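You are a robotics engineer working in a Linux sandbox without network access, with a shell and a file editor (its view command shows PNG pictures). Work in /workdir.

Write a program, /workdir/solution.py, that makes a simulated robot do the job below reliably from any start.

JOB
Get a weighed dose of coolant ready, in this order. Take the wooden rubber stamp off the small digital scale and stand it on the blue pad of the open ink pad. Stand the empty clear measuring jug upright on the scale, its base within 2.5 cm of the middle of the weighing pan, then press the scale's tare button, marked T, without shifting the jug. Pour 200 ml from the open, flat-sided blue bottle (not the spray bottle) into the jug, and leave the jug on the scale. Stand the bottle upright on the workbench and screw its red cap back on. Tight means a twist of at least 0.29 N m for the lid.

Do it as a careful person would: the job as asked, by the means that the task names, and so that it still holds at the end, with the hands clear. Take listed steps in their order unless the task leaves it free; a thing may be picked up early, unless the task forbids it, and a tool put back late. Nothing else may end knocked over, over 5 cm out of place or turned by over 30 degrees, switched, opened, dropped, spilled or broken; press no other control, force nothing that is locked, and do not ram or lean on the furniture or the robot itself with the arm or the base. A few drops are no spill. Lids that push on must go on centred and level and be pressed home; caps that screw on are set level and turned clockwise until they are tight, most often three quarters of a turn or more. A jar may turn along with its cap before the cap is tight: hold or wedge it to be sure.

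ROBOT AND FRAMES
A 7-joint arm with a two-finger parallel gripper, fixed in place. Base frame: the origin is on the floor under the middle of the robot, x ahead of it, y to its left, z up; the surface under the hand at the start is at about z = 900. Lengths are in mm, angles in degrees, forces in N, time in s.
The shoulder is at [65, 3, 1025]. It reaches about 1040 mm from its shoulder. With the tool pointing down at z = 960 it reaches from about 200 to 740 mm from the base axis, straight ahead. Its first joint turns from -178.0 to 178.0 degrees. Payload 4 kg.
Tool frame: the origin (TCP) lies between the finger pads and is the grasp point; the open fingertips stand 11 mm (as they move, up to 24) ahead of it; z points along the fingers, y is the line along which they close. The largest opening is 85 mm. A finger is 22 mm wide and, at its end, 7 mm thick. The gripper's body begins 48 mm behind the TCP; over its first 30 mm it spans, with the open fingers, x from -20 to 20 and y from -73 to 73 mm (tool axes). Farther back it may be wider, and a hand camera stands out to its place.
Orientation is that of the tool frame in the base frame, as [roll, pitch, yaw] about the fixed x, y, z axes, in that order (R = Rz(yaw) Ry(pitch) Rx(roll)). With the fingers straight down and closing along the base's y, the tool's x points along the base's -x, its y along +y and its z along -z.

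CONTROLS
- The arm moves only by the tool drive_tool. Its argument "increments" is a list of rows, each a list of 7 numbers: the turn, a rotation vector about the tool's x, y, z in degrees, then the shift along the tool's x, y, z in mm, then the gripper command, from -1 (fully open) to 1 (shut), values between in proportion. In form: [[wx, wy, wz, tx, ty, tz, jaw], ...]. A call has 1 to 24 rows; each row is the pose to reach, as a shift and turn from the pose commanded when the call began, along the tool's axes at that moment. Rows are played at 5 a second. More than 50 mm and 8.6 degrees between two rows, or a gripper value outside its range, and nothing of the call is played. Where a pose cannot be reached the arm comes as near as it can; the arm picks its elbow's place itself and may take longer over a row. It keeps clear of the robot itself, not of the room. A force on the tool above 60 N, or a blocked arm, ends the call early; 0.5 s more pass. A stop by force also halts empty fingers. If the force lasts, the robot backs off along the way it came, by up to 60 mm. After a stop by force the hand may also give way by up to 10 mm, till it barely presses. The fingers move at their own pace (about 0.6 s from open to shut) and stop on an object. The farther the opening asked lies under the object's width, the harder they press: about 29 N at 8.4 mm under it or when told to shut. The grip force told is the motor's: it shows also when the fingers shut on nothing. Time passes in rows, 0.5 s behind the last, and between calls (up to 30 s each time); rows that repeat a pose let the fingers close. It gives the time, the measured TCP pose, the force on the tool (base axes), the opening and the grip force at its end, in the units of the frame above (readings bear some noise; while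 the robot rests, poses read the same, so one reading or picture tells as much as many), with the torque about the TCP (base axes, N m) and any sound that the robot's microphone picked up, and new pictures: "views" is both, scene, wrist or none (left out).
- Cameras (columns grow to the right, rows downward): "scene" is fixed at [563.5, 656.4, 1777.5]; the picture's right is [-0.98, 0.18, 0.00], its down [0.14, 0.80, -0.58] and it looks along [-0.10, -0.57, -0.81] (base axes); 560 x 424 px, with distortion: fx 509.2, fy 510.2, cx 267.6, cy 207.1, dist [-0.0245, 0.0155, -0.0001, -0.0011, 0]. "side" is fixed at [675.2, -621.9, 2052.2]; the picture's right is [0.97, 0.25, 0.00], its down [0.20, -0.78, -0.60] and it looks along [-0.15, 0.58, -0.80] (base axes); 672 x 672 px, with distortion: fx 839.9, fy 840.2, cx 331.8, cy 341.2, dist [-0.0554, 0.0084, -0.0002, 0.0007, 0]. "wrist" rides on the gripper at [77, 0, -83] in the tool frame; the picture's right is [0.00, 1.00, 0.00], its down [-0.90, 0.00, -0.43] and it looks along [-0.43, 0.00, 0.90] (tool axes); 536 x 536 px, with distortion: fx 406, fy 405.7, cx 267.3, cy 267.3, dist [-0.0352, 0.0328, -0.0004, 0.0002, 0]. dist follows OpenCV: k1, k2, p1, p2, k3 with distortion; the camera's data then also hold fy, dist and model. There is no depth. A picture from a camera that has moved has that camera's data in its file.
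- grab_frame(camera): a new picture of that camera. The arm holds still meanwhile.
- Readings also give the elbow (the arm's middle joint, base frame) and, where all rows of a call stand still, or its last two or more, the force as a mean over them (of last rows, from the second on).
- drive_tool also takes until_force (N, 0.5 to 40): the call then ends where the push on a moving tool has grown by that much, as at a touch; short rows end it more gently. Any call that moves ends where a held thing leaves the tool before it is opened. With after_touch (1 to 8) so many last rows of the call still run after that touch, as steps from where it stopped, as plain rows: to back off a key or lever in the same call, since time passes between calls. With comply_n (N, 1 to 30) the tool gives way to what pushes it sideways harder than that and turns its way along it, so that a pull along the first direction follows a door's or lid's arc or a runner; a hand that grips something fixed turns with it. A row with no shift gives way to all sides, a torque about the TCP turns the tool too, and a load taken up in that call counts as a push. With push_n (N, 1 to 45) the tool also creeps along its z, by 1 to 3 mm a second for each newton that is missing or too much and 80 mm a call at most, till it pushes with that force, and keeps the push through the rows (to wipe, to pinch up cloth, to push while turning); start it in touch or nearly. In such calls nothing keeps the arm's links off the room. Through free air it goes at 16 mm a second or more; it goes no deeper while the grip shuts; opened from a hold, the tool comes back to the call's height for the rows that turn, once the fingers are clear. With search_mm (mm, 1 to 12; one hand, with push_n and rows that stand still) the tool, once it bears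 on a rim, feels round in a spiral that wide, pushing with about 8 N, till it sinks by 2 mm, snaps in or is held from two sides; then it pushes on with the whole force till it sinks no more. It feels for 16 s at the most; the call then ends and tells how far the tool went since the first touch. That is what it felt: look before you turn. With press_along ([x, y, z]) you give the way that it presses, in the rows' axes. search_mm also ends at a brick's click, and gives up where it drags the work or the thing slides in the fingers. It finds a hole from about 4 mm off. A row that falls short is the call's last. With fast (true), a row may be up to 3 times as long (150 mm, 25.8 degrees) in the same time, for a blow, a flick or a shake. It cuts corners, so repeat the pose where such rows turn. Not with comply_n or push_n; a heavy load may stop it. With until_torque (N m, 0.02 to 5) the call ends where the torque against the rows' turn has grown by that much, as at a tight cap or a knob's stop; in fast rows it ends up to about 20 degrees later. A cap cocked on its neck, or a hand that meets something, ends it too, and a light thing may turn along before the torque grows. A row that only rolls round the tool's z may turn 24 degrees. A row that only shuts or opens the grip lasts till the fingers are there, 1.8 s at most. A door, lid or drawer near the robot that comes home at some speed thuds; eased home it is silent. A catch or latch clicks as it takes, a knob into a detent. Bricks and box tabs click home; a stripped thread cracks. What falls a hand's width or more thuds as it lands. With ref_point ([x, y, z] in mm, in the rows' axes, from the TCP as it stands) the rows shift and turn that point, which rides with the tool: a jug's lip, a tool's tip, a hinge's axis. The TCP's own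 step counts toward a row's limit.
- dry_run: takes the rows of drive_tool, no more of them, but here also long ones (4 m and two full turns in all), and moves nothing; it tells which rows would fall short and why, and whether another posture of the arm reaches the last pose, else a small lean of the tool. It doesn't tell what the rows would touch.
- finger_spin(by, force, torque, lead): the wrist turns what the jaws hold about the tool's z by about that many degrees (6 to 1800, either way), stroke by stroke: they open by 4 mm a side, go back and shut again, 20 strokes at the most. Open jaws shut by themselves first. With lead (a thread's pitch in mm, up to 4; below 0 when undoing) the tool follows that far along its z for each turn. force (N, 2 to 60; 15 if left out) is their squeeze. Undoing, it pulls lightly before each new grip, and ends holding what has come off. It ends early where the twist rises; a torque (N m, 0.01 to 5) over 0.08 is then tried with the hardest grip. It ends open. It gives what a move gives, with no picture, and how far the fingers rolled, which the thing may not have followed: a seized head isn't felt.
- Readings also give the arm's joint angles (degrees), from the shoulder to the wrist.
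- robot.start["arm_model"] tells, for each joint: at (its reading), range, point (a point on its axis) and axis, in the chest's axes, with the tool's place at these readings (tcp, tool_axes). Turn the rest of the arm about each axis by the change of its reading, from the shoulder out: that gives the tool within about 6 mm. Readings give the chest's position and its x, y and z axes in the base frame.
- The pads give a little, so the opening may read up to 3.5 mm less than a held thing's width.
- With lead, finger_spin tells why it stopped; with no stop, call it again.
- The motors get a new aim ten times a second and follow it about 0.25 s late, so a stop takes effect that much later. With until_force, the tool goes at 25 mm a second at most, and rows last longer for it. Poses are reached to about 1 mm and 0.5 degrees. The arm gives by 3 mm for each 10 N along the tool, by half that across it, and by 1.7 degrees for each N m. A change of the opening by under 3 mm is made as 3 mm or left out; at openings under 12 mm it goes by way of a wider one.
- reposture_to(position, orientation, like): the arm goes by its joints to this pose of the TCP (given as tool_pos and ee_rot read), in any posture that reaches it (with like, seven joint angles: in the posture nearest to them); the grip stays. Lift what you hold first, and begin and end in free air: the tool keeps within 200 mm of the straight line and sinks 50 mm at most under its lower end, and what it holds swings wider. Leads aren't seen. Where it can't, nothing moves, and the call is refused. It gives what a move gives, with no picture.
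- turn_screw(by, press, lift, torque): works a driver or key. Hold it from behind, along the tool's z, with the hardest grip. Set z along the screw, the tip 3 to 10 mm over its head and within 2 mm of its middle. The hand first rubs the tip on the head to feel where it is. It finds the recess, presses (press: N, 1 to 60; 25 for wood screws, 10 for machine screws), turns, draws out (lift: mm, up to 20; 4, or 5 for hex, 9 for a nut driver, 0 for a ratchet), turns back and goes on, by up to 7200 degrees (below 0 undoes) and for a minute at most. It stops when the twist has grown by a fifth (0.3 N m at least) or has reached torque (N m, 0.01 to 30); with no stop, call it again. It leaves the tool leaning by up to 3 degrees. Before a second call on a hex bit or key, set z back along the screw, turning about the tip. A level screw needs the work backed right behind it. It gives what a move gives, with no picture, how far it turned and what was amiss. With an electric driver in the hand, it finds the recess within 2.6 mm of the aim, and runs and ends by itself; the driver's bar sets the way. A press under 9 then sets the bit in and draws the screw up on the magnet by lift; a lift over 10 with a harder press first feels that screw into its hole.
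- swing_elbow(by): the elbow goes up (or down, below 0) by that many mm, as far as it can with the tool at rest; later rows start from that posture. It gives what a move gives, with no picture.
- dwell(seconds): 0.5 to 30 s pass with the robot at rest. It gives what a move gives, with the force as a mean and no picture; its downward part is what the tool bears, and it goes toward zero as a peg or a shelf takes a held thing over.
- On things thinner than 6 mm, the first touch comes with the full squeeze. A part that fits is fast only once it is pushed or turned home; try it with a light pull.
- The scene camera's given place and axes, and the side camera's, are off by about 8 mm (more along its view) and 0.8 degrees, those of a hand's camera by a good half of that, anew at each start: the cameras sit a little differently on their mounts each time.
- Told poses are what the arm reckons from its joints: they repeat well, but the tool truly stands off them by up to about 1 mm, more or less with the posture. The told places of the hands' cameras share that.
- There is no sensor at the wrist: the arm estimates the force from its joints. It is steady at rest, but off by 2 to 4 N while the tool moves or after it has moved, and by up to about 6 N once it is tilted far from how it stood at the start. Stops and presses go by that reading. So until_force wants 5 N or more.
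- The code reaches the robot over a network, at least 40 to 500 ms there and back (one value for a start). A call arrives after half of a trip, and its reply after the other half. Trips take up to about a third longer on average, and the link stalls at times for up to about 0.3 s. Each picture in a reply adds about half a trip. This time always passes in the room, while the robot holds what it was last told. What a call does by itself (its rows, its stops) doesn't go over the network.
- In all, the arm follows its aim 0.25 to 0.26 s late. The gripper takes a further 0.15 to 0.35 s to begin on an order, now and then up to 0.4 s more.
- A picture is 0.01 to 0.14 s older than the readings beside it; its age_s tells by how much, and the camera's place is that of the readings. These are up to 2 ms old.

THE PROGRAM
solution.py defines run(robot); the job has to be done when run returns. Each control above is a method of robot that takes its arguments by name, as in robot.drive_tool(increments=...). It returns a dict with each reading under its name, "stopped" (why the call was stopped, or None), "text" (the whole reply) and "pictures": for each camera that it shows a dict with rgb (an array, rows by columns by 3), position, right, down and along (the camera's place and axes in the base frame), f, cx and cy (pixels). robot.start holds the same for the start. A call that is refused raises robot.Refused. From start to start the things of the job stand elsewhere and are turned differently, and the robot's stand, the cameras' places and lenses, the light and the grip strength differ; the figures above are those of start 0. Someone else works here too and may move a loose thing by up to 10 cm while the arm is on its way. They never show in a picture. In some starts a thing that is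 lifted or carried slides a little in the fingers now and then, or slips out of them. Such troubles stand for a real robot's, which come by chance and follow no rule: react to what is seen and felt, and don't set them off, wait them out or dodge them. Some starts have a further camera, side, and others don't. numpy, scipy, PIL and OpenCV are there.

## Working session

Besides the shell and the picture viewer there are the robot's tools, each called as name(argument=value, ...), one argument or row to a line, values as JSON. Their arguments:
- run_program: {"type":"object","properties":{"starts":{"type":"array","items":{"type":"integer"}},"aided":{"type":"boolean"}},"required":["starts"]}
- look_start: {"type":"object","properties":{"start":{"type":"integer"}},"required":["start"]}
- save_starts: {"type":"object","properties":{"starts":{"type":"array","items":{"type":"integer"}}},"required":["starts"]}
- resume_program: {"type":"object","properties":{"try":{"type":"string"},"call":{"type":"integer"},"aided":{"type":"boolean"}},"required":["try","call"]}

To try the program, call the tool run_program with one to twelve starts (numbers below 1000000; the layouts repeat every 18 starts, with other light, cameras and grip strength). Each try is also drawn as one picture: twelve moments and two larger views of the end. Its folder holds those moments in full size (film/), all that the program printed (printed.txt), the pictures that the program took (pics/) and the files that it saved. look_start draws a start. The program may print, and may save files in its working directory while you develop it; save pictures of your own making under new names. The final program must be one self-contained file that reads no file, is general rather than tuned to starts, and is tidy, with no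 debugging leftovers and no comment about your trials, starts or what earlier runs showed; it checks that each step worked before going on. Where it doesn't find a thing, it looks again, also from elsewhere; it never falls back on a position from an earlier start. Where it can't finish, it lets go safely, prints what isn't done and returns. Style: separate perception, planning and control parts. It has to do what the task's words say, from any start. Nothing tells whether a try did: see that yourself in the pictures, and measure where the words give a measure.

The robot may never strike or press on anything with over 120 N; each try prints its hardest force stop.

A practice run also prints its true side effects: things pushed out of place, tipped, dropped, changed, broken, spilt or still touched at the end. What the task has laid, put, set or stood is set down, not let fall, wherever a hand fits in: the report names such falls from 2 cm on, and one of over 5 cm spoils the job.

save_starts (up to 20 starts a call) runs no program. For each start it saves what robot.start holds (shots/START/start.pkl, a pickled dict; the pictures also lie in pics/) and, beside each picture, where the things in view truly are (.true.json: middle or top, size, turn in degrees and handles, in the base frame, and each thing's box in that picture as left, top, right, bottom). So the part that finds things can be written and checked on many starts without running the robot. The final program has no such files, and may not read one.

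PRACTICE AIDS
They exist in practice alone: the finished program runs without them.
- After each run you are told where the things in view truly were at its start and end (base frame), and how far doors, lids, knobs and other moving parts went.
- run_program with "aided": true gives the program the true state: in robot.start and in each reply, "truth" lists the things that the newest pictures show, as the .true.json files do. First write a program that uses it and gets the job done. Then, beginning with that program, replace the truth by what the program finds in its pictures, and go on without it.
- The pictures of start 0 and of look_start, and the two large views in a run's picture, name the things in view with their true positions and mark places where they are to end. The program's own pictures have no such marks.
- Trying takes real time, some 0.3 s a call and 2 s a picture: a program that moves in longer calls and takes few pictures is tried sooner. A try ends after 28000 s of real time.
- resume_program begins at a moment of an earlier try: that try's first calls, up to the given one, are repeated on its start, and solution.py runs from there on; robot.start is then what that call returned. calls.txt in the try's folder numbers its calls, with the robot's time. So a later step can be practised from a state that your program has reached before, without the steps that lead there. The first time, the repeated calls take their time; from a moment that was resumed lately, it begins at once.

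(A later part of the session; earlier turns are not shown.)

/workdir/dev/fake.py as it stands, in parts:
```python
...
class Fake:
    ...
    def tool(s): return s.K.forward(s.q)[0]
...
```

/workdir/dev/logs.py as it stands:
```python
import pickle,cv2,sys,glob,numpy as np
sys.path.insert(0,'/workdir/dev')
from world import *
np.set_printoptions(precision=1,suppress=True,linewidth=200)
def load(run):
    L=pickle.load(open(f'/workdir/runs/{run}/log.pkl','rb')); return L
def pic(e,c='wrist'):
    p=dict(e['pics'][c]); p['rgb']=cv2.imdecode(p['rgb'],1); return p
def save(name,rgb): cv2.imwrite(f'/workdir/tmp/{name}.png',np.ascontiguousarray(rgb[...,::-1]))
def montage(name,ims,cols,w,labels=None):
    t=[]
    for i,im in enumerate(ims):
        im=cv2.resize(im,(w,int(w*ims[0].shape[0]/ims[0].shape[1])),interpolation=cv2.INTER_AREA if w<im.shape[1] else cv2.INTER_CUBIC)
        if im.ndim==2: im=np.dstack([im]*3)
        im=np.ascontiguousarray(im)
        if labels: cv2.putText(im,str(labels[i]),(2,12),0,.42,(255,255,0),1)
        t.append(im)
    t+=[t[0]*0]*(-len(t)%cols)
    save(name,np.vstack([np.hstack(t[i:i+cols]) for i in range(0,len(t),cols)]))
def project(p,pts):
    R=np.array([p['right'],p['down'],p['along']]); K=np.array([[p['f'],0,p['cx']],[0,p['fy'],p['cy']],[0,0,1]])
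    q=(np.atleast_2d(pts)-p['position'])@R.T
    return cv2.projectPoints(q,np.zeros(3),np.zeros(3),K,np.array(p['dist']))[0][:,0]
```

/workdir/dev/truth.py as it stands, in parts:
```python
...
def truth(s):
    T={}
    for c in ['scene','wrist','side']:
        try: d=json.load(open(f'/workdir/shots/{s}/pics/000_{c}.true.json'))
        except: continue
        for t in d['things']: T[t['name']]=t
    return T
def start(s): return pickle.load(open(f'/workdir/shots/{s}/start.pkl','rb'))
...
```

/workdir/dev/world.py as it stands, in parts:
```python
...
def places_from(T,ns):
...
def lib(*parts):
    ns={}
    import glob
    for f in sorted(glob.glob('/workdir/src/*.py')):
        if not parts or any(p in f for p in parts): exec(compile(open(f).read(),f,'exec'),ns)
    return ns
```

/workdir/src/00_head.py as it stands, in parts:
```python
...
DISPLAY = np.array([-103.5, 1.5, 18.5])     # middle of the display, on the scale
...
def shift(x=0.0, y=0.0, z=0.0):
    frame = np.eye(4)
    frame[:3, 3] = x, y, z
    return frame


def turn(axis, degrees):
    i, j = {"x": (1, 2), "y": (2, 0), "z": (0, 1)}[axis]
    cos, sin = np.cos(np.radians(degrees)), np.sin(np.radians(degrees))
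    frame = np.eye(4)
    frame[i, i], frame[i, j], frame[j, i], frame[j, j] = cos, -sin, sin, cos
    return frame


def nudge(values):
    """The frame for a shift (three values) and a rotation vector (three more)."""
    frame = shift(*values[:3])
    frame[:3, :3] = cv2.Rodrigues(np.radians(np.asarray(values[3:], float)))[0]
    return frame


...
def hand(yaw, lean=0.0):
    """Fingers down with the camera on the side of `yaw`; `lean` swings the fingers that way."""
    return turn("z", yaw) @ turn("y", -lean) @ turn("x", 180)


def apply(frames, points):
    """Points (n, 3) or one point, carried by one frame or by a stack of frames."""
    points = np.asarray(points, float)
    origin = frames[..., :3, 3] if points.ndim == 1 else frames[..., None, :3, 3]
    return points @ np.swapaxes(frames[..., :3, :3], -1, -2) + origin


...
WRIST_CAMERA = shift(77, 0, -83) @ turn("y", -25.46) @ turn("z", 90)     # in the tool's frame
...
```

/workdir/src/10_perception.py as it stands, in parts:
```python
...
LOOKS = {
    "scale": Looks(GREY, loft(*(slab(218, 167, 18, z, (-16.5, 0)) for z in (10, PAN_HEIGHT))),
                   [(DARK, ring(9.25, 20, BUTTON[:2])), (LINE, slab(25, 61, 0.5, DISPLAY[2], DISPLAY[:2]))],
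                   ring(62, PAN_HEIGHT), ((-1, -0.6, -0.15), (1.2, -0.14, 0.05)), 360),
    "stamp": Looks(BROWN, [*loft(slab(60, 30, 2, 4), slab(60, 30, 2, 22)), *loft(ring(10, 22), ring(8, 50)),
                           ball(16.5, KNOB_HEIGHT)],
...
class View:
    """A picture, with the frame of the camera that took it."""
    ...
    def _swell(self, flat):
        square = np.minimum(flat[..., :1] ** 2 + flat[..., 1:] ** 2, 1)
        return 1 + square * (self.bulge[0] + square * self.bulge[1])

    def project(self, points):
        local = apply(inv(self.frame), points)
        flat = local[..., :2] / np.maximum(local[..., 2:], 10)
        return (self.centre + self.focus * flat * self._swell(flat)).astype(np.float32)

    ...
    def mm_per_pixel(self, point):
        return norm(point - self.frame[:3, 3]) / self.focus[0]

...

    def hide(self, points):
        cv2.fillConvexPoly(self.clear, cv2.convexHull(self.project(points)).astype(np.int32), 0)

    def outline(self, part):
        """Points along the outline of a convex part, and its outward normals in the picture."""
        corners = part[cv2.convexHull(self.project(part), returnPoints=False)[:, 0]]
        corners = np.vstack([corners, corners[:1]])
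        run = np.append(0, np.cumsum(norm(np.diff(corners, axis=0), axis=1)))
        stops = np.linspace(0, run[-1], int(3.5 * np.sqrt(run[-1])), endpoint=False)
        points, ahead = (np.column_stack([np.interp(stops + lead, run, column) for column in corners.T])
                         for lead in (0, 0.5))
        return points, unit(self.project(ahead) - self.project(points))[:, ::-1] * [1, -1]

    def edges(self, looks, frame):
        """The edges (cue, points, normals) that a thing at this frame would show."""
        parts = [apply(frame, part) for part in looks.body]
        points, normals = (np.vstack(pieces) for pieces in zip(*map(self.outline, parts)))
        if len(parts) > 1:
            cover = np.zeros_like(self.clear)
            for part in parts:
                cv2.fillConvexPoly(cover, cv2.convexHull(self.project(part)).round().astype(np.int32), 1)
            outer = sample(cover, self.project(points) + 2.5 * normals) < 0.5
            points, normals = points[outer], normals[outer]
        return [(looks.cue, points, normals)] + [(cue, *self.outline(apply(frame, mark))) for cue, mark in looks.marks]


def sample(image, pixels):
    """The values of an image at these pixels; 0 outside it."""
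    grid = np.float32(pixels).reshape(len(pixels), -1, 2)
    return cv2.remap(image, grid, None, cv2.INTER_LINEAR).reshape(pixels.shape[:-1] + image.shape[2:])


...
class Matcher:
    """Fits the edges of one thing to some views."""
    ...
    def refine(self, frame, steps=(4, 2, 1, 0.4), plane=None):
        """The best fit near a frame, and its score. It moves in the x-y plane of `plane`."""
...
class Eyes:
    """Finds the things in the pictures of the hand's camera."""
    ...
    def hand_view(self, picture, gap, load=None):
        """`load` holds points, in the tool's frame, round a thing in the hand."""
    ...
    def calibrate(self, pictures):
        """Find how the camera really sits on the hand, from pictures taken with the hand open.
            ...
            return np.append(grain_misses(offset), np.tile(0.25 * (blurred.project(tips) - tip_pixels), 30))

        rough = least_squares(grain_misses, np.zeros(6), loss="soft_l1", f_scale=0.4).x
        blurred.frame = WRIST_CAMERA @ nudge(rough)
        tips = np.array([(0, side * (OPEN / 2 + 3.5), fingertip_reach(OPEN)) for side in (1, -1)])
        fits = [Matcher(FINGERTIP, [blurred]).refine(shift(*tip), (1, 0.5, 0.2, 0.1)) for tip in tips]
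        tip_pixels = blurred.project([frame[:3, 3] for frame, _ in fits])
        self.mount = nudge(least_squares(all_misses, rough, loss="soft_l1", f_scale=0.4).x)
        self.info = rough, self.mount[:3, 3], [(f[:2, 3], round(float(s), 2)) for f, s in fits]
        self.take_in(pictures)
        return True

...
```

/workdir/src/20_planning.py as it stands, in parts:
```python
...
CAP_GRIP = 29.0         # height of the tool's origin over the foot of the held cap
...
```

View /workdir/tmp/m.png

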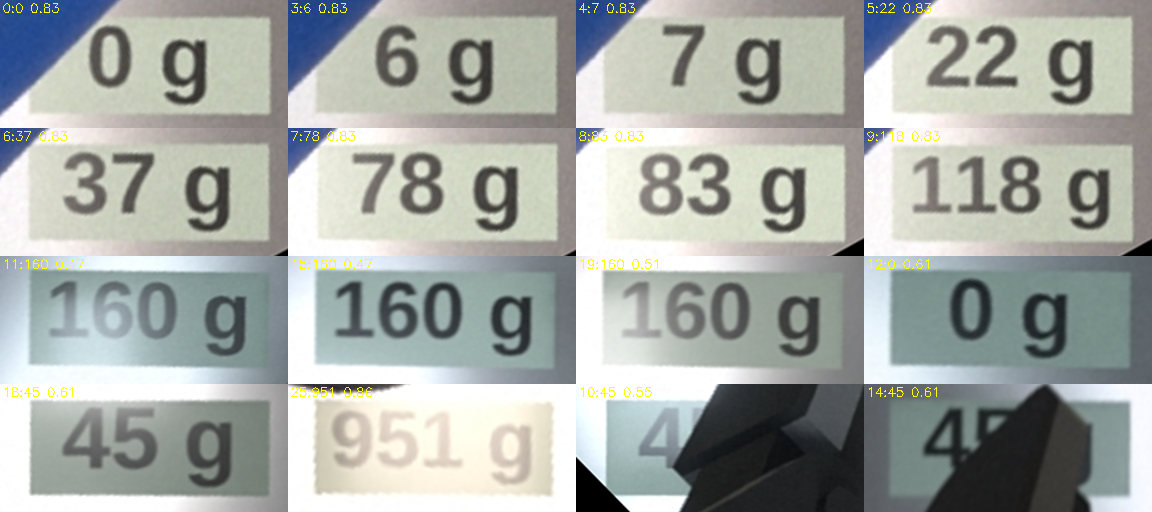

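```bash
cd /workdir && cat > src/15_display.py <<'E'

def bow(x, y, half_width, half_height, first=0, last=360):
    angles = np.radians(np.linspace(first, last, 24))
    return list(zip(x + half_width * np.cos(angles), y + half_height * np.sin(angles)))


class Display:
    """Reads the grams off the scale."""

    PIXELS_PER_MM = 2.0
    PITCH, SPACE = 11.39, 5.69
    SIZES = {1: 1.03, 2: 1.03, 3: 0.975}    # mm for each unit of the strokes, by the number of digits
    STROKES = {
        "0": [bow(5.7, 8.2, 3.45, 5, 0, 180) + bow(5.7, 5.9, 3.45, 5, 180, 360) + [(9.15, 8.2)]],
        "1": [[(2.4, 11.2), (6.2, 13.1), (6.2, 1)], [(2.4, 1), (9.7, 1)]],
        "2": [bow(5.7, 10.1, 3.4, 3, 170, -35) + [(2.8, 3.2), (1.9, 1.1), (9.6, 1.1)]],
        "3": [bow(5.6, 10.3, 3.3, 2.9, 165, -100), bow(5.6, 4.1, 3.6, 3.1, 100, -165)],
        "4": [[(8.05, 1), (8.05, 13.1), (7.2, 13.1), (1.4, 4), (10.3, 3.9)]],
        "5": [[(9, 13.05), (2.7, 13.05), (2.3, 7.2)] + bow(5.7, 4.6, 3.7, 3.6, 130, -155)],
        "6": [bow(5.9, 4.6, 3.35, 3.7), bow(6, 6.9, 3.85, 6.3, 45, 215)],
        "7": [[(1.9, 12.9), (9.4, 12.9), (6.6, 8.2), (5.1, 4.6), (4.5, 1)]],
        "8": [bow(5.7, 10.4, 3.2, 2.9), bow(5.7, 4.1, 3.55, 3.3)],
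        "9": [bow(5.5, 9.5, 3.35, 3.7), bow(5.4, 7.2, 3.85, 6.3, 225, 395)],
        "g": [bow(5.8, 5.5, 3.6, 4.4), [(9.8, 9.8)] + bow(6.1, 0, 3.7, 3.4, 0, -145)],
    }

    @classmethod
    def _glyph(cls, sign, blur):
        """The picture of a sign, at the size at which the display is sampled."""
        fine = 4 * cls.PIXELS_PER_MM
        top = 16 if sign.isdigit() else 12.5
        image = np.zeros((round(18 * fine), round(12 * fine)), np.float32)
        lines = [np.int32(fine * (np.array(stroke) - [-0.3, top]) * [1, -1]) for stroke in cls.STROKES[sign]]
        cv2.polylines(image, lines, False, 1, round(2.5 * fine))
        return cv2.resize(cv2.GaussianBlur(image, (0, 0), blur * fine), None, None, 0.25, 0.25, cv2.INTER_AREA)

    @classmethod
    def _best_text(cls, view, scale, reach, count):
        """The likeliest number of so many digits, and the likeness of each of its signs."""
        size = cls.SIZES[count]
        down, right = (np.arange(-half - reach, half + reach, size / cls.PIXELS_PER_MM) for half in (13, 28))
        spots = DISPLAY - np.stack(np.meshgrid(down, right, [0], indexing="ij"), -1)[:, :, 0]
        ink = -sample(np.exp(view.tones[..., 0]), view.project(apply(scale, spots)))
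        blur = 0.8 * view.mm_per_pixel(apply(scale, DISPLAY))
        likeness = np.array([cv2.matchTemplate(ink, cls._glyph(sign, blur), cv2.TM_CCOEFF_NORMED)
                             for sign in cls.STROKES])
        starts = np.round(cls.PIXELS_PER_MM * (cls.PITCH * np.arange(count + 1) + cls.SPACE * (np.arange(count + 1) == count)))
        span = likeness.shape[2] - int(starts[-1])
        cells = [likeness[:, :, int(start):int(start) + span] for start in starts]
        best = np.array([cell[:10].max(0) for cell in cells[:-1]] + [cells[-1][10]])
        row, column = np.unravel_index(best.sum(0).argmax(), best.shape[1:])
        cls.margin = min(np.diff(np.sort(cell[:10, row, column]))[-1] for cell in cells[:-1])
        return int("".join(str(cell[:10, row, column].argmax()) for cell in cells[:-1])), best[:, row, column], cls.margin

    @classmethod
    def read(cls, view, scale, reach=10):
        """The grams shown within `reach` of where the display should be, or None."""
        grams, likeness, margin = max((cls._best_text(view, scale, reach, count) for count in cls.SIZES),
                              key=lambda text: (text[1] - 0.6).sum())
        return grams, likeness, margin

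E
cat > tmp/t9.py <<'E'
import sys,time; sys.path.insert(0,'/workdir/dev')
from logs import *; import cam0; from truth import truth,start
ns=lib(); globals().update({k:v for k,v in ns.items() if k not in('load','truth','start')}); np.set_printoptions(precision=2)
x=np.load('tmp/cal0.npy')[:6]
S8=cam0.load('008')
for i,t in zip(range(16,26),(0,0,0,6,7,22,37,78,83,118)):
    c=S8[i]; v=View(c); v.frame=v.told@nudge(x); t0=time.time(); print(t,Display.read(v,places_from(c['T'],ns)['scale']),round(time.time()-t0,2))
for s in range(1,7):
    L=load(f'012_start{s}'); x=np.load(f'tmp/cal{s}.npy')[:6]
    for key,k,t in(('move_stamp/transfer/take/come_up/confirm/look',1,45),('tare/come_up/confirm/look',1,160),('tare/look',0,0),('weigh/look',3,951)):
        e=[e for e in L if e['where'].endswith(key)][k]; p=pic(e); v=View(p); v.frame=v.told@nudge(x); S=places_from(e['T'],ns)['scale']
        print(t,Display.read(v,S))
    e=[e for e in L if e['where'].endswith('weigh') and e['pics']][0]; print('side',Display.read(View(pic(e,'side')),S,28))
for s in range(18):
    st=start(s); S=places_from(truth(s),ns)['scale']
    print(s,[Display.read(View(st['pictures'][c]),S,28) for c in('side','scene')])
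E
python tmp/t9.py | sed 's/array//g; s/, dtype=float32//g; s/np.float32(\(0\.[0-9][0-9]\)[0-9]*)/\1/g'
```

```text
0 (9, ([0.3, 0.9]), 0.05) 0.02
0 (9, ([0.35, 0.83]), 0.10) 0.02
0 (9, ([0.33, 0.86]), 0.08) 0.02
6 (9, ([0.5, 0.8]), 0.13) 0.02
7 (4, ([0.42, 0.88]), 0.18) 0.02
22 (22, ([0.95, 0.95, 0.24]), 0.29) 0.02
37 (37, ([0.93, 0.95, 0.22]), 0.16) 0.02
78 (78, ([0.93, 0.9 , 0.27]), 0.10) 0.02
83 (83, ([0.92, 0.93, 0.22]), 0.10) 0.02
118 (118, ([0.97, 0.97, 0.93, 0.27]), 0.12) 0.02
45 (4, ([0.54, 0.29]), 0.33)
160 (9, ([0.24, 0.93]), 0.09)
0 (0, ([0.93, 0.26]), 0.13)
951 (5, ([0.55, 0.29]), 0.02)
side (951, ([0.93, 0.92, 0.95, 0.24]), 0.10)
45 (4, ([0.74, 0.29]), 0.42)
160 (160, ([0.93, 0.92, 0.97, 0.28]), 0.07)
0 (9, ([0.33, 0.89]), 0.08)
951 (7, ([0.43, 0.23]), 0.32)
side (951, ([0.91, 0.93, 0.95, 0.34]), 0.08)
45 (9, ([0.49, 0.86]), 0.07)
160 (160, ([0.69, 0.88, 0.96, 0.26]), 0.06)
0 (0, ([0.96, 0.24]), 0.17)
951 (9, ([0.86, 0.27]), 0.07)
side (951, ([0.9 , 0.87, 0.95, 0.29]), 0.12)
45 (7, ([1., 0.]), 0.75)
160 (161, ([0.97, 0.94, 0.84, 0.09]), 0.07)
0 (0, ([0.93, 0.24]), 0.14)
951 (951, ([0.74, 0.88, 0.93, 0.24]), 0.06)
side (951, ([0.91, 0.94, 0.94, 0.29]), 0.11)
45 (4, ([0.47, 0.27]), 0.24)
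160 (7, ([0.53, 0.23]), 0.01)
0 (0, ([0.94, 0.27]), 0.15)
951 (4, ([0.47, 0.38]), 0.23)
side (951, ([0.93, 0.91, 0.93, 0.25]), 0.10)
45 (7, ([0.73, 0.17]), 0.72)
160 (4, ([0.41, 0.31]), 0.14)
0 (0, ([0.96, 0.24]), 0.16)
951 (9, ([0.93, 0.29]), 0.11)
side (951, ([0.95, 0.94, 0.94, 0.32]), 0.11)
0 [(45, ([0.89, 0.88, 0.28]), 0.21), (45, ([0.91, 0.83, 0.3 ]), 0.18)]
1 [(45, ([0.92, 0.88, 0.27]), 0.20), (45, ([0.93, 0.89, 0.37]), 0.18)]
2 [(45, ([0.94, 0.9 , 0.31]), 0.16), (45, ([0.87, 0.7 , 0.48]), 0.11)]
3 [(45, ([0.9 , 0.88, 0.33]), 0.20), (45, ([0.89, 0.88, 0.38]), 0.12)]
4 [(45, ([0.9 , 0.89, 0.31]), 0.19), (45, ([0.9 , 0.85, 0.35]), 0.17)]
5 [(45, ([0.93, 0.9 , 0.27]), 0.18), (45, ([0.9 , 0.84, 0.48]), 0.13)]
6 [(45, ([0.9 , 0.91, 0.26]), 0.18), (45, ([0.92, 0.81, 0.39]), 0.20)]
7 [(45, ([0.95, 0.88, 0.41]), 0.21), (45, ([0.88, 0.83, 0.36]), 0.19)]
8 [(45, ([0.92, 0.83, 0.43]), 0.17), (45, ([0.92, 0.9 , 0.25]), 0.17)]
9 [(9, ([0.81, 0.66]), 0.03), (45, ([0.85, 0.8 , 0.36]), 0.17)]
10 [(0, ([0.71, 0.7 ]), 0.07), (45, ([0.86, 0.86, 0.39]), 0.08)]
11 [(45, ([0.93, 0.86, 0.45]), 0.24), (45, ([0.86, 0.8 , 0.23]), 0.18)]
12 [(45, ([0.87, 0.87, 0.32]), 0.20), (45, ([0.93, 0.84, 0.46]), 0.12)]
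13 [(45, ([0.87, 0.81, 0.4 ]), 0.20), (45, ([0.94, 0.84, 0.52]), 0.13)]
14 [(45, ([0.94, 0.9 , 0.36]), 0.21), (45, ([0.86, 0.83, 0.35]), 0.14)]
15 [(45, ([0.9 , 0.89, 0.23]), 0.19), (45, ([0.89, 0.88, 0.36]), 0.13)]
16 [(45, ([0.94, 0.88, 0.26]), 0.19), (880, ([0.74, 0.7 , 0.79, 0.6 ]), 0.00)]
17 [(45, ([0.91, 0.83, 0.35]), 0.16), (45, ([0.87, 0.91, 0.33]), 0.18)]
```

```bash
cd /workdir && python - <<'E'
p='src/15_display.py'; s=open(p).read()
s=s.replace("""        top = 16 if sign.isdigit() else 12.5
        image = np.zeros((round(18 * fine), round(12 * fine)), np.float32)""","""        image = np.zeros((round(20.5 * fine), round(12 * fine)), np.float32)""").replace("[-0.3, top]","[-0.3, 15.5]")
open(p,'w').write(s)
E
python tmp/t9.py | sed 's/array//g; s/, dtype=float32//g; s/np.float32(\(0\.[0-9][0-9]\)[0-9]*)/\1/g'
```

```text
0 (0, ([0.86, 0.91]), 0.10) 0.04
0 (0, ([0.92, 0.85]), 0.14) 0.03
0 (0, ([0.94, 0.88]), 0.12) 0.02
6 (5, ([0.89, 0.9 ]), 0.01) 0.02
7 (7, ([0.92, 0.88]), 0.33) 0.02
22 (22, ([0.93, 0.94, 0.86]), 0.19) 0.03
37 (37, ([0.89, 0.95, 0.89]), 0.13) 0.02
78 (78, ([0.94, 0.91, 0.89]), 0.09) 0.02
83 (83, ([0.93, 0.94, 0.82]), 0.09) 0.02
118 (118, ([0.97, 0.97, 0.94, 0.93]), 0.10) 0.03
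45 (4, ([0.54, 0.38]), 0.07)
160 (150, ([0.6 , 0.68, 0.9 , 0.93]), 0.00)
0 (0, ([0.94, 0.91]), 0.12)
951 (559, ([0.68, 0.68, 0.59, 0.42]), 0.02)
side (951, ([0.94, 0.93, 0.95, 0.87]), 0.08)
45 (4, ([0.6 , 0.39]), 0.37)
160 (160, ([0.92, 0.95, 0.97, 0.91]), 0.06)
0 (0, ([0.95, 0.9 ]), 0.13)
951 (7, ([0.59, 0.02]), 0.20)
side (951, ([0.93, 0.94, 0.96, 0.91]), 0.06)
45 (45, ([0.8 , 0.75, 0.81]), 0.09)
160 (160, ([0.73, 0.9 , 0.96, 0.89]), 0.04)
0 (0, ([0.96, 0.85]), 0.14)
951 (9, ([0.84, 0.41]), 0.10)
side (951, ([0.93, 0.9 , 0.96, 0.92]), 0.08)
45 (3, ([0.5 , 0.23]), 0.03)
160 (161, ([0.97, 0.92, 0.55, 0.61]), 0.06)
0 (0, ([0.93, 0.87]), 0.13)
951 (951, ([0.73, 0.85, 0.9 , 0.87]), 0.05)
side (951, ([0.92, 0.94, 0.95, 0.89]), 0.09)
45 (4, ([0.57, 0.35]), 0.12)
160 (4, ([0.4 , 0.36]), 0.33)
0 (0, ([0.95, 0.89]), 0.13)
951 (4, ([0.51, 0.49]), 0.02)
side (951, ([0.91, 0.93, 0.95, 0.9 ]), 0.06)
45 (7, ([0.71, 0.39]), 0.70)
160 (4, ([0.45, 0.52]), 0.06)
0 (0, ([0.97, 0.89]), 0.14)
951 (9, ([0.94, 0.42]), 0.10)
side (951, ([0.96, 0.94, 0.95, 0.91]), 0.10)
0 [(45, ([0.86, 0.9 , 0.89]), 0.12), (45, ([0.94, 0.9 , 0.89]), 0.09)]
1 [(45, ([0.93, 0.89, 0.86]), 0.15), (45, ([0.94, 0.92, 0.94]), 0.12)]
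2 [(45, ([0.91, 0.91, 0.9 ]), 0.14), (45, ([0.92, 0.86, 0.85]), 0.04)]
3 [(45, ([0.93, 0.91, 0.89]), 0.14), (45, ([0.91, 0.91, 0.86]), 0.10)]
4 [(45, ([0.88, 0.9 , 0.89]), 0.13), (45, ([0.93, 0.87, 0.86]), 0.09)]
5 [(45, ([0.9 , 0.94, 0.88]), 0.15), (45, ([0.94, 0.89, 0.83]), 0.11)]
6 [(45, ([0.91, 0.93, 0.82]), 0.15), (45, ([0.91, 0.86, 0.87]), 0.14)]
7 [(45, ([0.95, 0.91, 0.95]), 0.14), (45, ([0.91, 0.89, 0.89]), 0.12)]
8 [(45, ([0.95, 0.88, 0.93]), 0.09), (45, ([0.94, 0.93, 0.87]), 0.11)]
9 [(5, ([0.73, 0.78, 0.51]), 0.00), (45, ([0.89, 0.84, 0.83]), 0.13)]
10 [(45, ([0.89, 0.79, 0.89]), 0.09), (45, ([0.92, 0.93, 0.87]), 0.03)]
11 [(45, ([0.95, 0.91, 0.94]), 0.15), (45, ([0.88, 0.83, 0.8 ]), 0.13)]
12 [(45, ([0.91, 0.89, 0.85]), 0.13), (45, ([0.97, 0.9 , 0.87]), 0.04)]
13 [(45, ([0.91, 0.87, 0.9 ]), 0.12), (45, ([0.96, 0.93, 0.85]), 0.08)]
14 [(45, ([0.96, 0.94, 0.9 ]), 0.13), (45, ([0.9 , 0.88, 0.87]), 0.10)]
15 [(45, ([0.86, 0.9 , 0.86]), 0.17), (45, ([0.94, 0.92, 0.93]), 0.06)]
16 [(45, ([0.91, 0.92, 0.92]), 0.14), (45, ([0.95, 0.92, 0.87]), 0.05)]
17 [(45, ([0.93, 0.87, 0.89]), 0.11), (45, ([0.89, 0.92, 0.84]), 0.13)]
```

```bash
cd /workdir && python - <<'E'
p='src/15_display.py'; s=open(p).read()
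s=s.replace("""        ink = -sample(np.exp(view.tones[..., 0]), view.project(apply(scale, spots)))
""","""        light = np.exp(sample(view.tones, view.project(apply(scale, spots)))[..., 0])
        ink = cv2.morphologyEx(light, cv2.MORPH_BLACKHAT, np.ones((19, 19)))
""").replace("PIXELS_PER_MM = 2.0","PIXELS_PER_MM = 3.0")
open(p,'w').write(s)
E
cat > tmp/t10.py <<'E'
import sys,time; sys.path.insert(0,'/workdir/dev')
from logs import *
ns=lib(); globals().update({k:v for k,v in ns.items() if k not in('load',)})
D=pickle.load(open('tmp/disp.pkl','rb')); ims=[]; Display.PIXELS_PER_MM=8.0; R={}
for c,i,sz,x0,x1 in (('0',12,1.03,60,150),('1',15,.975,25,105),('2',5,1.03,90,180),('3',8,1.03,90,180),('4',18,1.03,45,125),('5',18,1.03,95,180),('6',15,.975,75,150),('7',6,1.03,95,180),('8',7,1.03,95,180),('9',25,.975,30,105),('g',12,1.03,140,230)):
    g=D[i][1][:,x0:x1,1].astype(np.float32); g=cv2.resize(g,None,None,2/sz,2/sz,cv2.INTER_CUBIC); ink=cv2.morphologyEx(g,cv2.MORPH_BLACKHAT,np.ones((51,51)))
    t=Display._glyph(c,.5); _,b,_,(x,y)=cv2.minMaxLoc(cv2.matchTemplate(ink,t,cv2.TM_CCOEFF_NORMED)); r=ink[y:y+t.shape[0],x:x+t.shape[1]]; r=r/np.percentile(r,97); R[c]=r
    print(c,round(b,3),end='; '); ims.append(np.uint8(np.clip(np.dstack([r,t,t]),0,1)*255))
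montage('m',ims,11,110); pickle.dump(R,open('tmp/glyphs.pkl','wb'))
E
python tmp/t10.py
```

```text
0 0.972; 1 0.972; 2 0.969; 3 0.947; 4 0.926; 5 0.898; 6 0.961; 7 0.971; 8 0.935; 9 0.943; g 0.925; 
```

View /workdir/tmp/m.png

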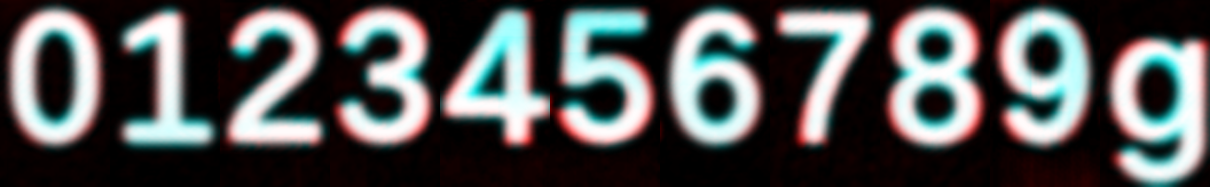

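```bash
cd /workdir && python - <<'E'
p='src/15_display.py'; s=open(p).read()
s=s.replace("""        cv2.polylines(image, lines, False, 1, round(2.5 * fine))
""","""        pen = cv2.getStructuringElement(cv2.MORPH_ELLIPSE, (round(2.85 * fine), round(2.1 * fine)))
        image = cv2.dilate(cv2.polylines(image, lines, False, 1), pen)
""")
open(p,'w').write(s)
E
python tmp/t10.py; echo; python tmp/t9.py | sed 's/array//g; s/, dtype=float32//g; s/np.float32(\(0\.[0-9][0-9]\)[0-9]*)/\1/g'
```

```text
0 0.97; 1 0.985; 2 0.971; 3 0.95; 4 0.925; 5 0.914; 6 0.969; 7 0.971; 8 0.947; 9 0.947; g 0.937; 
0 (0, ([0.96, 0.87]), 0.13) 0.12
0 (0, ([0.94, 0.89]), 0.12) 0.1
0 (0, ([0.93, 0.91]), 0.11) 0.11
6 (6, ([0.93, 0.89]), 0.03) 0.11
7 (7, ([0.95, 0.88]), 0.35) 0.11
22 (22, ([0.93, 0.96, 0.87]), 0.22) 0.11
37 (37, ([0.91, 0.96, 0.89]), 0.14) 0.11
78 (78, ([0.94, 0.94, 0.87]), 0.10) 0.11
83 (83, ([0.89, 0.95, 0.89]), 0.09) 0.11
118 (118, ([0.96, 0.98, 0.95, 0.93]), 0.11) 0.12
45 (4, ([0.7 , 0.22]), 0.33)
160 (160, ([0.85, 0.81, 0.96, 0.95]), 0.05)
0 (0, ([0.92, 0.93]), 0.10)
951 (9, ([0.5 , 0.22]), 0.09)
side (951, ([0.91, 0.89, 0.94, 0.91]), 0.08)
45 (8, ([0.46, 0.37]), 0.02)
160 (160, ([0.98, 0.97, 0.99, 0.94]), 0.07)
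0 (0, ([0.97, 0.91]), 0.13)
951 (7, ([0.52, 0.3 ]), 0.13)
side (951, ([0.92, 0.93, 0.97, 0.92]), 0.07)
45 (45, ([0.87, 0.9 , 0.8 ]), 0.14)
160 (160, ([0.9 , 0.95, 0.98, 0.94]), 0.06)
0 (0, ([0.94, 0.92]), 0.12)
951 (7, ([0.5 , 0.25]), 0.18)
side (951, ([0.88, 0.86, 0.95, 0.8 ]), 0.06)
45 (45, ([0.88, 0.84, 0.34]), 0.16)
160 (161, ([0.98, 0.95, 0.93, 0.8 ]), 0.07)
0 (0, ([0.91, 0.9 ]), 0.11)
951 (951, ([0.91, 0.95, 0.96, 0.93]), 0.12)
side (951, ([0.93, 0.94, 0.97, 0.88]), 0.08)
45 (1, ([0.55, 0.38]), 0.13)
160 (4, ([0.5, 0.3]), 0.21)
0 (0, ([0.92, 0.92]), 0.11)
951 (4, ([0.46, 0.26]), 0.24)
side (951, ([0.91, 0.92, 0.96, 0.83]), 0.06)
45 (5, ([0.59, 0.49]), 0.07)
160 (7, ([0.39, 0.42]), 0.04)
0 (0, ([0.96, 0.92]), 0.12)
951 (95, ([0.96, 0.7 , 0.05]), 0.09)
side (951, ([0.96, 0.96, 0.97, 0.93]), 0.10)
0 [(45, ([0.85, 0.93, 0.88]), 0.14), (45, ([0.82, 0.71, 0.76]), 0.04)]
1 [(45, ([0.9 , 0.9 , 0.86]), 0.16), (45, ([0.87, 0.82, 0.91]), 0.06)]
2 [(45, ([0.89, 0.93, 0.89]), 0.15), (43, ([0.69, 0.71, 0.74]), 0.06)]
3 [(45, ([0.86, 0.9 , 0.84]), 0.14), (45, ([0.82, 0.85, 0.78]), 0.16)]
4 [(45, ([0.91, 0.93, 0.88]), 0.15), (45, ([0.87, 0.83, 0.82]), 0.10)]
5 [(45, ([0.87, 0.94, 0.87]), 0.15), (45, ([0.8 , 0.8 , 0.76]), 0.09)]
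6 [(45, ([0.91, 0.94, 0.83]), 0.16), (45, ([0.87, 0.85, 0.83]), 0.15)]
7 [(45, ([0.77, 0.85, 0.92]), 0.11), (45, ([0.87, 0.86, 0.81]), 0.11)]
8 [(45, ([0.86, 0.82, 0.71]), 0.08), (45, ([0.86, 0.86, 0.81]), 0.13)]
9 [(5, ([0.55, 0.87]), 0.03), (45, ([0.91, 0.89, 0.86]), 0.14)]
10 [(43, ([0.77, 0.77, 0.75]), 0.08), (45, ([0.78, 0.71, 0.64]), 0.03)]
11 [(45, ([0.9 , 0.89, 0.86]), 0.16), (45, ([0.86, 0.88, 0.85]), 0.10)]
12 [(45, ([0.91, 0.91, 0.84]), 0.14), (45, ([0.87, 0.77, 0.6 ]), 0.06)]
13 [(45, ([0.8 , 0.8 , 0.74]), 0.07), (45, ([0.8 , 0.69, 0.73]), 0.07)]
14 [(45, ([0.85, 0.85, 0.83]), 0.12), (45, ([0.85, 0.71, 0.81]), 0.00)]
15 [(45, ([0.88, 0.93, 0.85]), 0.15), (45, ([0.88, 0.85, 0.69]), 0.10)]
16 [(45, ([0.88, 0.9 , 0.82]), 0.16), (41, ([0.76, 0.72, 0.59]), 0.01)]
17 [(45, ([0.86, 0.87, 0.83]), 0.12), (45, ([0.87, 0.93, 0.83]), 0.12)]
```

```bash
cd /workdir && python - <<'E'
p='src/15_display.py'; s=open(p).read()
a=s.index("    @classmethod\n    def _glyph")
s=s[:a]+'''    @classmethod
    def _glyph(cls, sign, blur):
        """The picture of a sign, at the size at which the display is sampled."""
        fine = 3 * cls.PIXELS_PER_MM
        lines = [np.int32(fine * (np.array(stroke) - [-0.3, 15.2]) * [1, -1]) for stroke in cls.STROKES[sign]]
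        image = cv2.polylines(np.zeros((round(20 * fine), round(12 * fine)), np.uint8), lines, False, 1)
        image = cv2.dilate(image, cv2.getStructuringElement(cv2.MORPH_ELLIPSE, (round(2.8 * fine), round(2.1 * fine))))
        return cv2.GaussianBlur(np.float32(image), (0, 0), max(blur, 0.4) * fine)[1::3, 1::3]

    @classmethod
    def _likeness(cls, ink, blur):
        """How like each sign the picture is at each place, whatever the slope of the glare."""
        glyphs = [cls._glyph(sign, blur) for sign in cls.STROKES]
        slopes = [(ramp - ramp.mean()) / norm(ramp - ramp.mean()) for ramp in np.indices(glyphs[0].shape, np.float32)]
        glyphs = [glyph - sum(slope * (slope * glyph).sum() for slope in slopes) for glyph in glyphs]
        answers = np.array([cv2.matchTemplate(ink, pattern, cv2.TM_CCOEFF_NORMED) for pattern in slopes + glyphs])
        return answers[2:] / np.sqrt(np.maximum(1 - (answers[:2] ** 2).sum(0), 0.1))

    @classmethod
    def _best_text(cls, view, scale, reach, count):
        """The likeliest number of so many digits, and the likeness of each sign of its text."""
        down, right = (np.arange(-half - reach, half + reach, cls.SIZES[count] / cls.PIXELS_PER_MM) for half in (13, 28))
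        spots = DISPLAY - np.stack(np.meshgrid(down, right, [0], indexing="ij"), -1)[:, :, 0]
        light = np.exp(sample(view.tones, view.project(apply(scale, spots)))[..., 0])
        likeness = cls._likeness(light.mean() - light, cls.BLUR * view.mm_per_pixel(apply(scale, DISPLAY)))
        starts = [round(cls.PIXELS_PER_MM * cls.PITCH * place) for place in [*range(count), count + 0.5]]
        cells = [likeness[:, :, start:start + likeness.shape[2] - starts[-1]] for start in starts]
        best = np.array([cell[:10].max(0) for cell in cells[:-1]] + [cells[-1][10]])
        row, column = np.unravel_index(best.sum(0).argmax(), best.shape[1:])
        cls.margin = min(np.diff(np.sort(cell[:10, row, column]))[-1] for cell in cells[:-1])
        return int("".join(str(cell[:10, row, column].argmax()) for cell in cells[:-1])), best[:, row, column], cls.margin

    @classmethod
    def read(cls, view, scale, reach=10):
        """The grams shown within `reach` of where the display should be, or None."""
        grams, likeness, margin = max((cls._best_text(view, scale, reach, count) for count in cls.SIZES),
                              key=lambda text: (text[1] - 0.6).sum())
        return grams, likeness, margin
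    BLUR = 0.7

'''
s=s.replace("PITCH, SPACE = 11.39, 5.69","PITCH = 11.39")
open(p,'w').write(s)
E
cat > tmp/t9.py <<'E'
import sys,time; sys.path.insert(0,'/workdir/dev')
from logs import *; import cam0; from truth import truth,start
ns=lib(); globals().update({k:v for k,v in ns.items() if k not in('load','truth','start')}); np.set_printoptions(precision=2)
x=np.load('tmp/cal0.npy')[:6]
S8=cam0.load('008'); G={}
for i,t in zip(range(16,26),(0,0,0,6,7,22,37,78,83,118)):
    c=S8[i]; v=View(c); v.frame=v.told@nudge(x); G.setdefault('pour',[]).append((t,v,places_from(c['T'],ns)['scale'],10))
for s in range(1,7):
    L=load(f'012_start{s}'); x=np.load(f'tmp/cal{s}.npy')[:6]
    for key,k,t in(('move_stamp/transfer/take/come_up/confirm/look',1,45),('tare/come_up/confirm/look',1,160),('tare/look',0,0),('weigh/look',3,951)):
        e=[e for e in L if e['where'].endswith(key)][k]; p=pic(e); v=View(p); v.frame=v.told@nudge(x); S=places_from(e['T'],ns)['scale']
        G.setdefault(t,[]).append((t,v,S,10))
    e=[e for e in L if e['where'].endswith('weigh') and e['pics']][0]; G.setdefault('side951',[]).append((951,View(pic(e,'side')),S,28))
for s in range(18):
    st=start(s); S=places_from(truth(s),ns)['scale']
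    for c in('side','scene'): G.setdefault(c,[]).append((45,View(st['pictures'][c]),S,28))
for b in map(float,sys.argv[1:]):
    Display.BLUR=b; print('BLUR',b)
    for k,g in G.items():
        o=[]
        for t,v,S,r in g:
            n,l,m=Display.read(v,S,r); o.append(f"{'' if n==t else '['+str(n)+']'}{l.min()*100:.0f}/{m*100:.0f}")
        print(' ',k,*o)
E
python tmp/t9.py .55 .7 .85
```

```text
BLUR 0.55
  pour 88/11 86/14 89/12 87/1 85/43 82/24 85/16 83/11 86/7 94/12
  45 [4]37/9 [4]33/17 80/15 [4]35/10 [4]37/19 [4]22/2
  160 80/3 95/9 90/7 [161]69/7 [7]32/6 [4]56/8
  0 91/12 88/16 89/14 86/13 90/13 88/15
  951 [9]36/4 [4]37/4 [9]27/13 93/15 [4]38/31 [9]1/13
  side951 91/12 95/12 88/10 94/12 94/11 93/14
  side 84/21 87/21 88/18 86/18 86/20 88/17 83/21 91/20 90/15 [6]67/0 81/11 89/21 85/20 89/18 88/19 80/21 85/18 88/16
  scene 88/17 91/15 76/6 80/12 92/14 85/11 88/20 88/18 89/16 88/20 87/4 80/18 79/9 86/11 89/17 88/8 80/5 85/17
BLUR 0.7
  pour 88/12 86/14 89/13 87/1 85/42 86/24 85/16 83/11 86/7 94/12
  45 [4]37/9 [4]33/17 80/15 [4]35/10 [4]37/19 [4]22/2
  160 80/3 95/9 90/7 [161]69/7 [7]32/6 [4]56/8
  0 91/12 88/16 89/14 87/13 91/13 89/15
  951 [93]34/0 [4]40/4 [9]29/12 93/14 [4]39/30 [9]1/13
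  side951 91/11 95/11 91/11 93/12 94/11 93/13
  side 84/20 86/18 88/18 87/19 87/20 87/18 84/21 92/16 90/14 [495]57/5 82/8 91/19 85/21 88/16 89/18 80/21 86/19 88/15
  scene 89/13 93/16 78/2 83/9 88/15 83/7 86/16 87/13 88/15 87/16 87/5 82/12 83/12 86/8 87/13 91/9 82/1 86/15
BLUR 0.85
  pour 88/12 86/14 88/13 87/1 85/40 86/24 85/16 83/10 86/7 93/11
  45 [4]37/9 [4]34/17 81/15 [4]36/9 [4]38/19 [9]22/5
  160 80/3 95/9 90/7 [161]69/7 [7]32/7 [4]57/8
  0 91/12 88/16 89/14 87/13 90/13 89/15
  951 [53]36/0 [4]43/3 [95]23/7 91/13 [4]40/29 [9]1/13
  side951 88/10 92/10 89/11 90/11 91/9 92/13
  side 81/16 83/14 86/19 86/18 87/16 84/18 84/21 91/12 87/10 [495]60/3 79/5 90/15 83/18 84/12 88/14 78/21 85/17 86/11
  scene 86/10 92/13 [988]78/1 84/6 83/14 77/5 81/12 83/10 84/12 82/12 [888]82/0 81/9 [990]79/0 83/6 83/8 89/10 [8]83/0 82/12
```

```bash
cd /workdir && cat >> tmp/t9.py <<'E'
Display.BLUR=.62
for a,b in ((1.01,.955),(1.03,.975),(1.045,.985),(1.06,1.0)):
    Display.SIZES={1:a,2:a,3:b}
    R=[(t,*Display.read(v,S,r)) for k in('pour',0,160,'side951') for t,v,S,r in G[k]]
    print(a,b,[np.round([np.mean([r[2][:-1].mean() for r in R if r[0]==r[1] and len(r[2])==n]),np.mean([r[2][-1] for r in R if r[0]==r[1] and len(r[2])==n]),np.min([r[3] for r in R if r[0]==r[1] and len(r[2])==n])],3).tolist() for n in (2,3,4)])
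E
python tmp/t9.py
```

```text
1.01 0.955 [[0.8700000047683716, 0.8009999990463257, 0.10199999809265137], [0.8880000114440918, 0.6930000185966492, 0.04699999839067459], [0.9309999942779541, 0.8999999761581421, 0.05900000035762787]]
1.03 0.975 [[0.921999990940094, 0.8870000243186951, 0.010999999940395355], [0.9300000071525574, 0.8410000205039978, 0.07100000232458115], [0.9509999752044678, 0.9380000233650208, 0.027000000700354576]]
1.045 0.985 [[0.9539999961853027, 0.9269999861717224, 0.05400000140070915], [0.9549999833106995, 0.9129999876022339, 0.09600000083446503], [0.953000009059906, 0.9179999828338623, 0.05900000035762787]]
1.06 1.0 [[0.972000002861023, 0.9490000009536743, 0.09300000220537186], [0.9769999980926514, 0.9509999752044678, 0.10199999809265137], [0.9490000009536743, 0.8560000061988831, 0.0820000022649765]]
```

```bash
cd /workdir && python - <<'E'
p='src/15_display.py'; s=open(p).read()
s=s.replace("{1: 1.03, 2: 1.03, 3: 0.975}","{1: 1.06, 2: 1.06, 3: 0.98} ").replace("cls.BLUR *","0.62 *").replace("    BLUR = 0.7\n","")
s=s.replace("        cls.margin = min(np.diff(np.sort(cell[:10, row, column]))[-1] for cell in cells[:-1])\n","").replace(", cls.margin","")
s=s.replace("grams, likeness, margin = max","grams, likeness = max").replace("return grams, likeness, margin","return grams if likeness.min() > 0.75 else None")
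open(p,'w').write(s)
p='src/10_perception.py'; s=open(p).read()
s=s.replace("return (self.centre + self.focus * flat * self._swell(flat)).astype(np.float32)","return self.centre + self.focus * flat * self._swell(flat)")
s=s.replace("""    def hide(self, points):
        cv2.fillConvexPoly(self.clear, cv2.convexHull(self.project(points)).astype(np.int32), 0)
""","""    def paint(self, mask, part, value):
        cv2.fillConvexPoly(mask, cv2.convexHull(self.project(part).round().astype(np.int32)), value)

    def hide(self, part):
        self.paint(self.clear, part, 0)
""").replace("cv2.convexHull(self.project(part), returnPoints=False)","cv2.convexHull(np.float32(self.project(part)), returnPoints=False)")
s=s.replace("cv2.fillConvexPoly(cover, cv2.convexHull(self.project(part)).round().astype(np.int32), 1)","self.paint(cover, part, 1)")
s=s.replace("self.info = rough, self.mount[:3, 3],","self.info = rough, self.mount,")
open(p,'w').write(s)
E
cat > tmp/t11.py <<'E'
import sys,time; sys.path.insert(0,'/workdir/dev')
from logs import *
ns=lib(); globals().update({k:v for k,v in ns.items() if k not in('load',)}); np.set_printoptions(precision=2)
for s in range(1,7):
    L=load(f'012_start{s}'); ey=Eyes(); t=time.time()
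    ey.calibrate([pic(e) for i,e in enumerate(L) if ('survey' in e['where'] and e['pics']) or i==0])
    print(s,'ref',np.load(f'tmp/cal{s}.npy')[:6],'rough',ey.info[0],'final',ey.mount[:3,3],Rotation.from_matrix(ey.mount[:3,:3]).as_rotvec(degrees=True),round(time.time()-t,1))
    for e in [e for e in L if 'wrist' in e['pics'] and 'put_cap_on' in e['where'] and 35<e['rep']['finger_gap']<42][:3]:
        v=ey.hand_view(pic(e),e['rep']['finger_gap']); tool=v.told@inv(WRIST_CAMERA); g=tool@inv(shift(z=CAP_GRIP)@hand(0))
        m=Matcher(LOOKS['cap'],[v]); f,sc=m.refine(g,(2,2,1,1,.5,.25),plane=g@shift(z=11)@turn('x',90)); r=inv(tool)@f
        t=e['T']['lid']; print('    cap',apply(r,(0,0,11)),'tilt %.1f'%np.degrees(r[0,2]),'score %.2f'%sc,'true',apply(inv(tool),t['centre']),t['tilt'])
E
python tmp/t11.py
```

```text
1 ref [ 1.5   2.25  7.54  0.19 -0.11  0.3 ] rough [ 2.45  1.98  8.03  0.15 -0.2   0.26] final [2.33 2.23 7.96] [ 0.17 -0.19  0.27] 2.0
    cap [-0.72 -0.   18.53] tilt -1.7 score 0.60 true [ 1.32  0.19 18.32] 0
    cap [-1.2  -0.   19.48] tilt -2.6 score 0.61 true [-1.35 -0.29 18.45] 0
    cap [-1.04  0.   19.2 ] tilt -4.4 score 0.61 true [-1.24 -0.27 18.62] 0
2 ref [-2.26 -1.28  7.57  0.06  0.29 -0.48] rough [-2.02 -1.2   6.95  0.07  0.27 -0.43] final [-2.24 -1.18  7.04] [ 0.07  0.29 -0.42] 1.3
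    cap [ 0.05 -0.   17.5 ] tilt -0.9 score 0.60 true [ 0.33 -0.57 17.01] 1
    cap [-0.22  0.   17.51] tilt -2.6 score 0.56 true [ 1.82 -0.8  16.93] 0
    cap [-0.02  0.   17.25] tilt -3.5 score 0.56 true [ 1.93 -0.24 17.52] 0
3 ref [-4.48  4.35 -6.72  0.35  0.29 -0.11] rough [-3.59  4.31 -7.    0.34  0.21 -0.11] final [-3.64  4.28 -6.98] [ 0.34  0.21 -0.11] 1.4
    cap [-1.14 -0.   18.82] tilt -0.9 score 0.61 true [-0.68  1.46 17.53] 0
    cap [-1.48 -0.   18.71] tilt -4.4 score 0.60 true [-0.27 -1.41 18.43] 0
    cap [-0.96 -0.   18.54] tilt -2.6 score 0.62 true [ 0.04 -1.12 18.1 ] 1
4 ref [4.12 4.76 9.22 0.07 0.16 0.08] rough [ 2.84  4.12  9.75 -0.04  0.25 -0.12] final [3.69 3.79 9.81] [-0.08  0.17 -0.14] 1.2
    cap [-0.1   0.   15.55] tilt -10.4 score 0.43 true [ 0.28  1.29 17.89] 0
    cap [ 0.62 -0.   11.77] tilt 3.5 score 0.41 true [-0.28 -1.09 12.78] 1
    cap [ 3.13  0.   10.78] tilt 25.3 score 0.48 true [-0.41 -0.68 12.84] 1
5 ref [-2.28  0.19  5.63 -0.25 -0.05  0.38] rough [-2.06  0.63  5.14 -0.23 -0.09  0.36] final [-2.03  0.74  5.13] [-0.22 -0.09  0.36] 1.3
    cap [-0.58  0.   17.27] tilt -1.7 score 0.48 true [ 0.1  -0.11 17.29] 0
    cap [-0.55 -0.   17.49] tilt -2.6 score 0.63 true [ 0.54  0.6  17.17] 0
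    cap [-0.3   0.   17.24] tilt -2.6 score 0.64 true [ 0.05  0.85 17.72] 0
6 ref [ 1.26 -1.59 -3.03  0.21  0.1   0.04] rough [ 1.81 -1.44 -3.05  0.21  0.05  0.05] final [ 1.64 -1.35 -3.04] [0.21 0.06 0.05] 1.3
    cap [-1.72  0.   19.78] tilt -0.9 score 0.60 true [-0.32  0.67 17.51] 0
    cap [-1.5  0.  19.5] tilt 0.0 score 0.59 true [ 0.27 -1.04 17.84] 0
    cap [-1.    0.   18.75] tilt -3.5 score 0.62 true [-0.06 -0.62 17.32] 0
```

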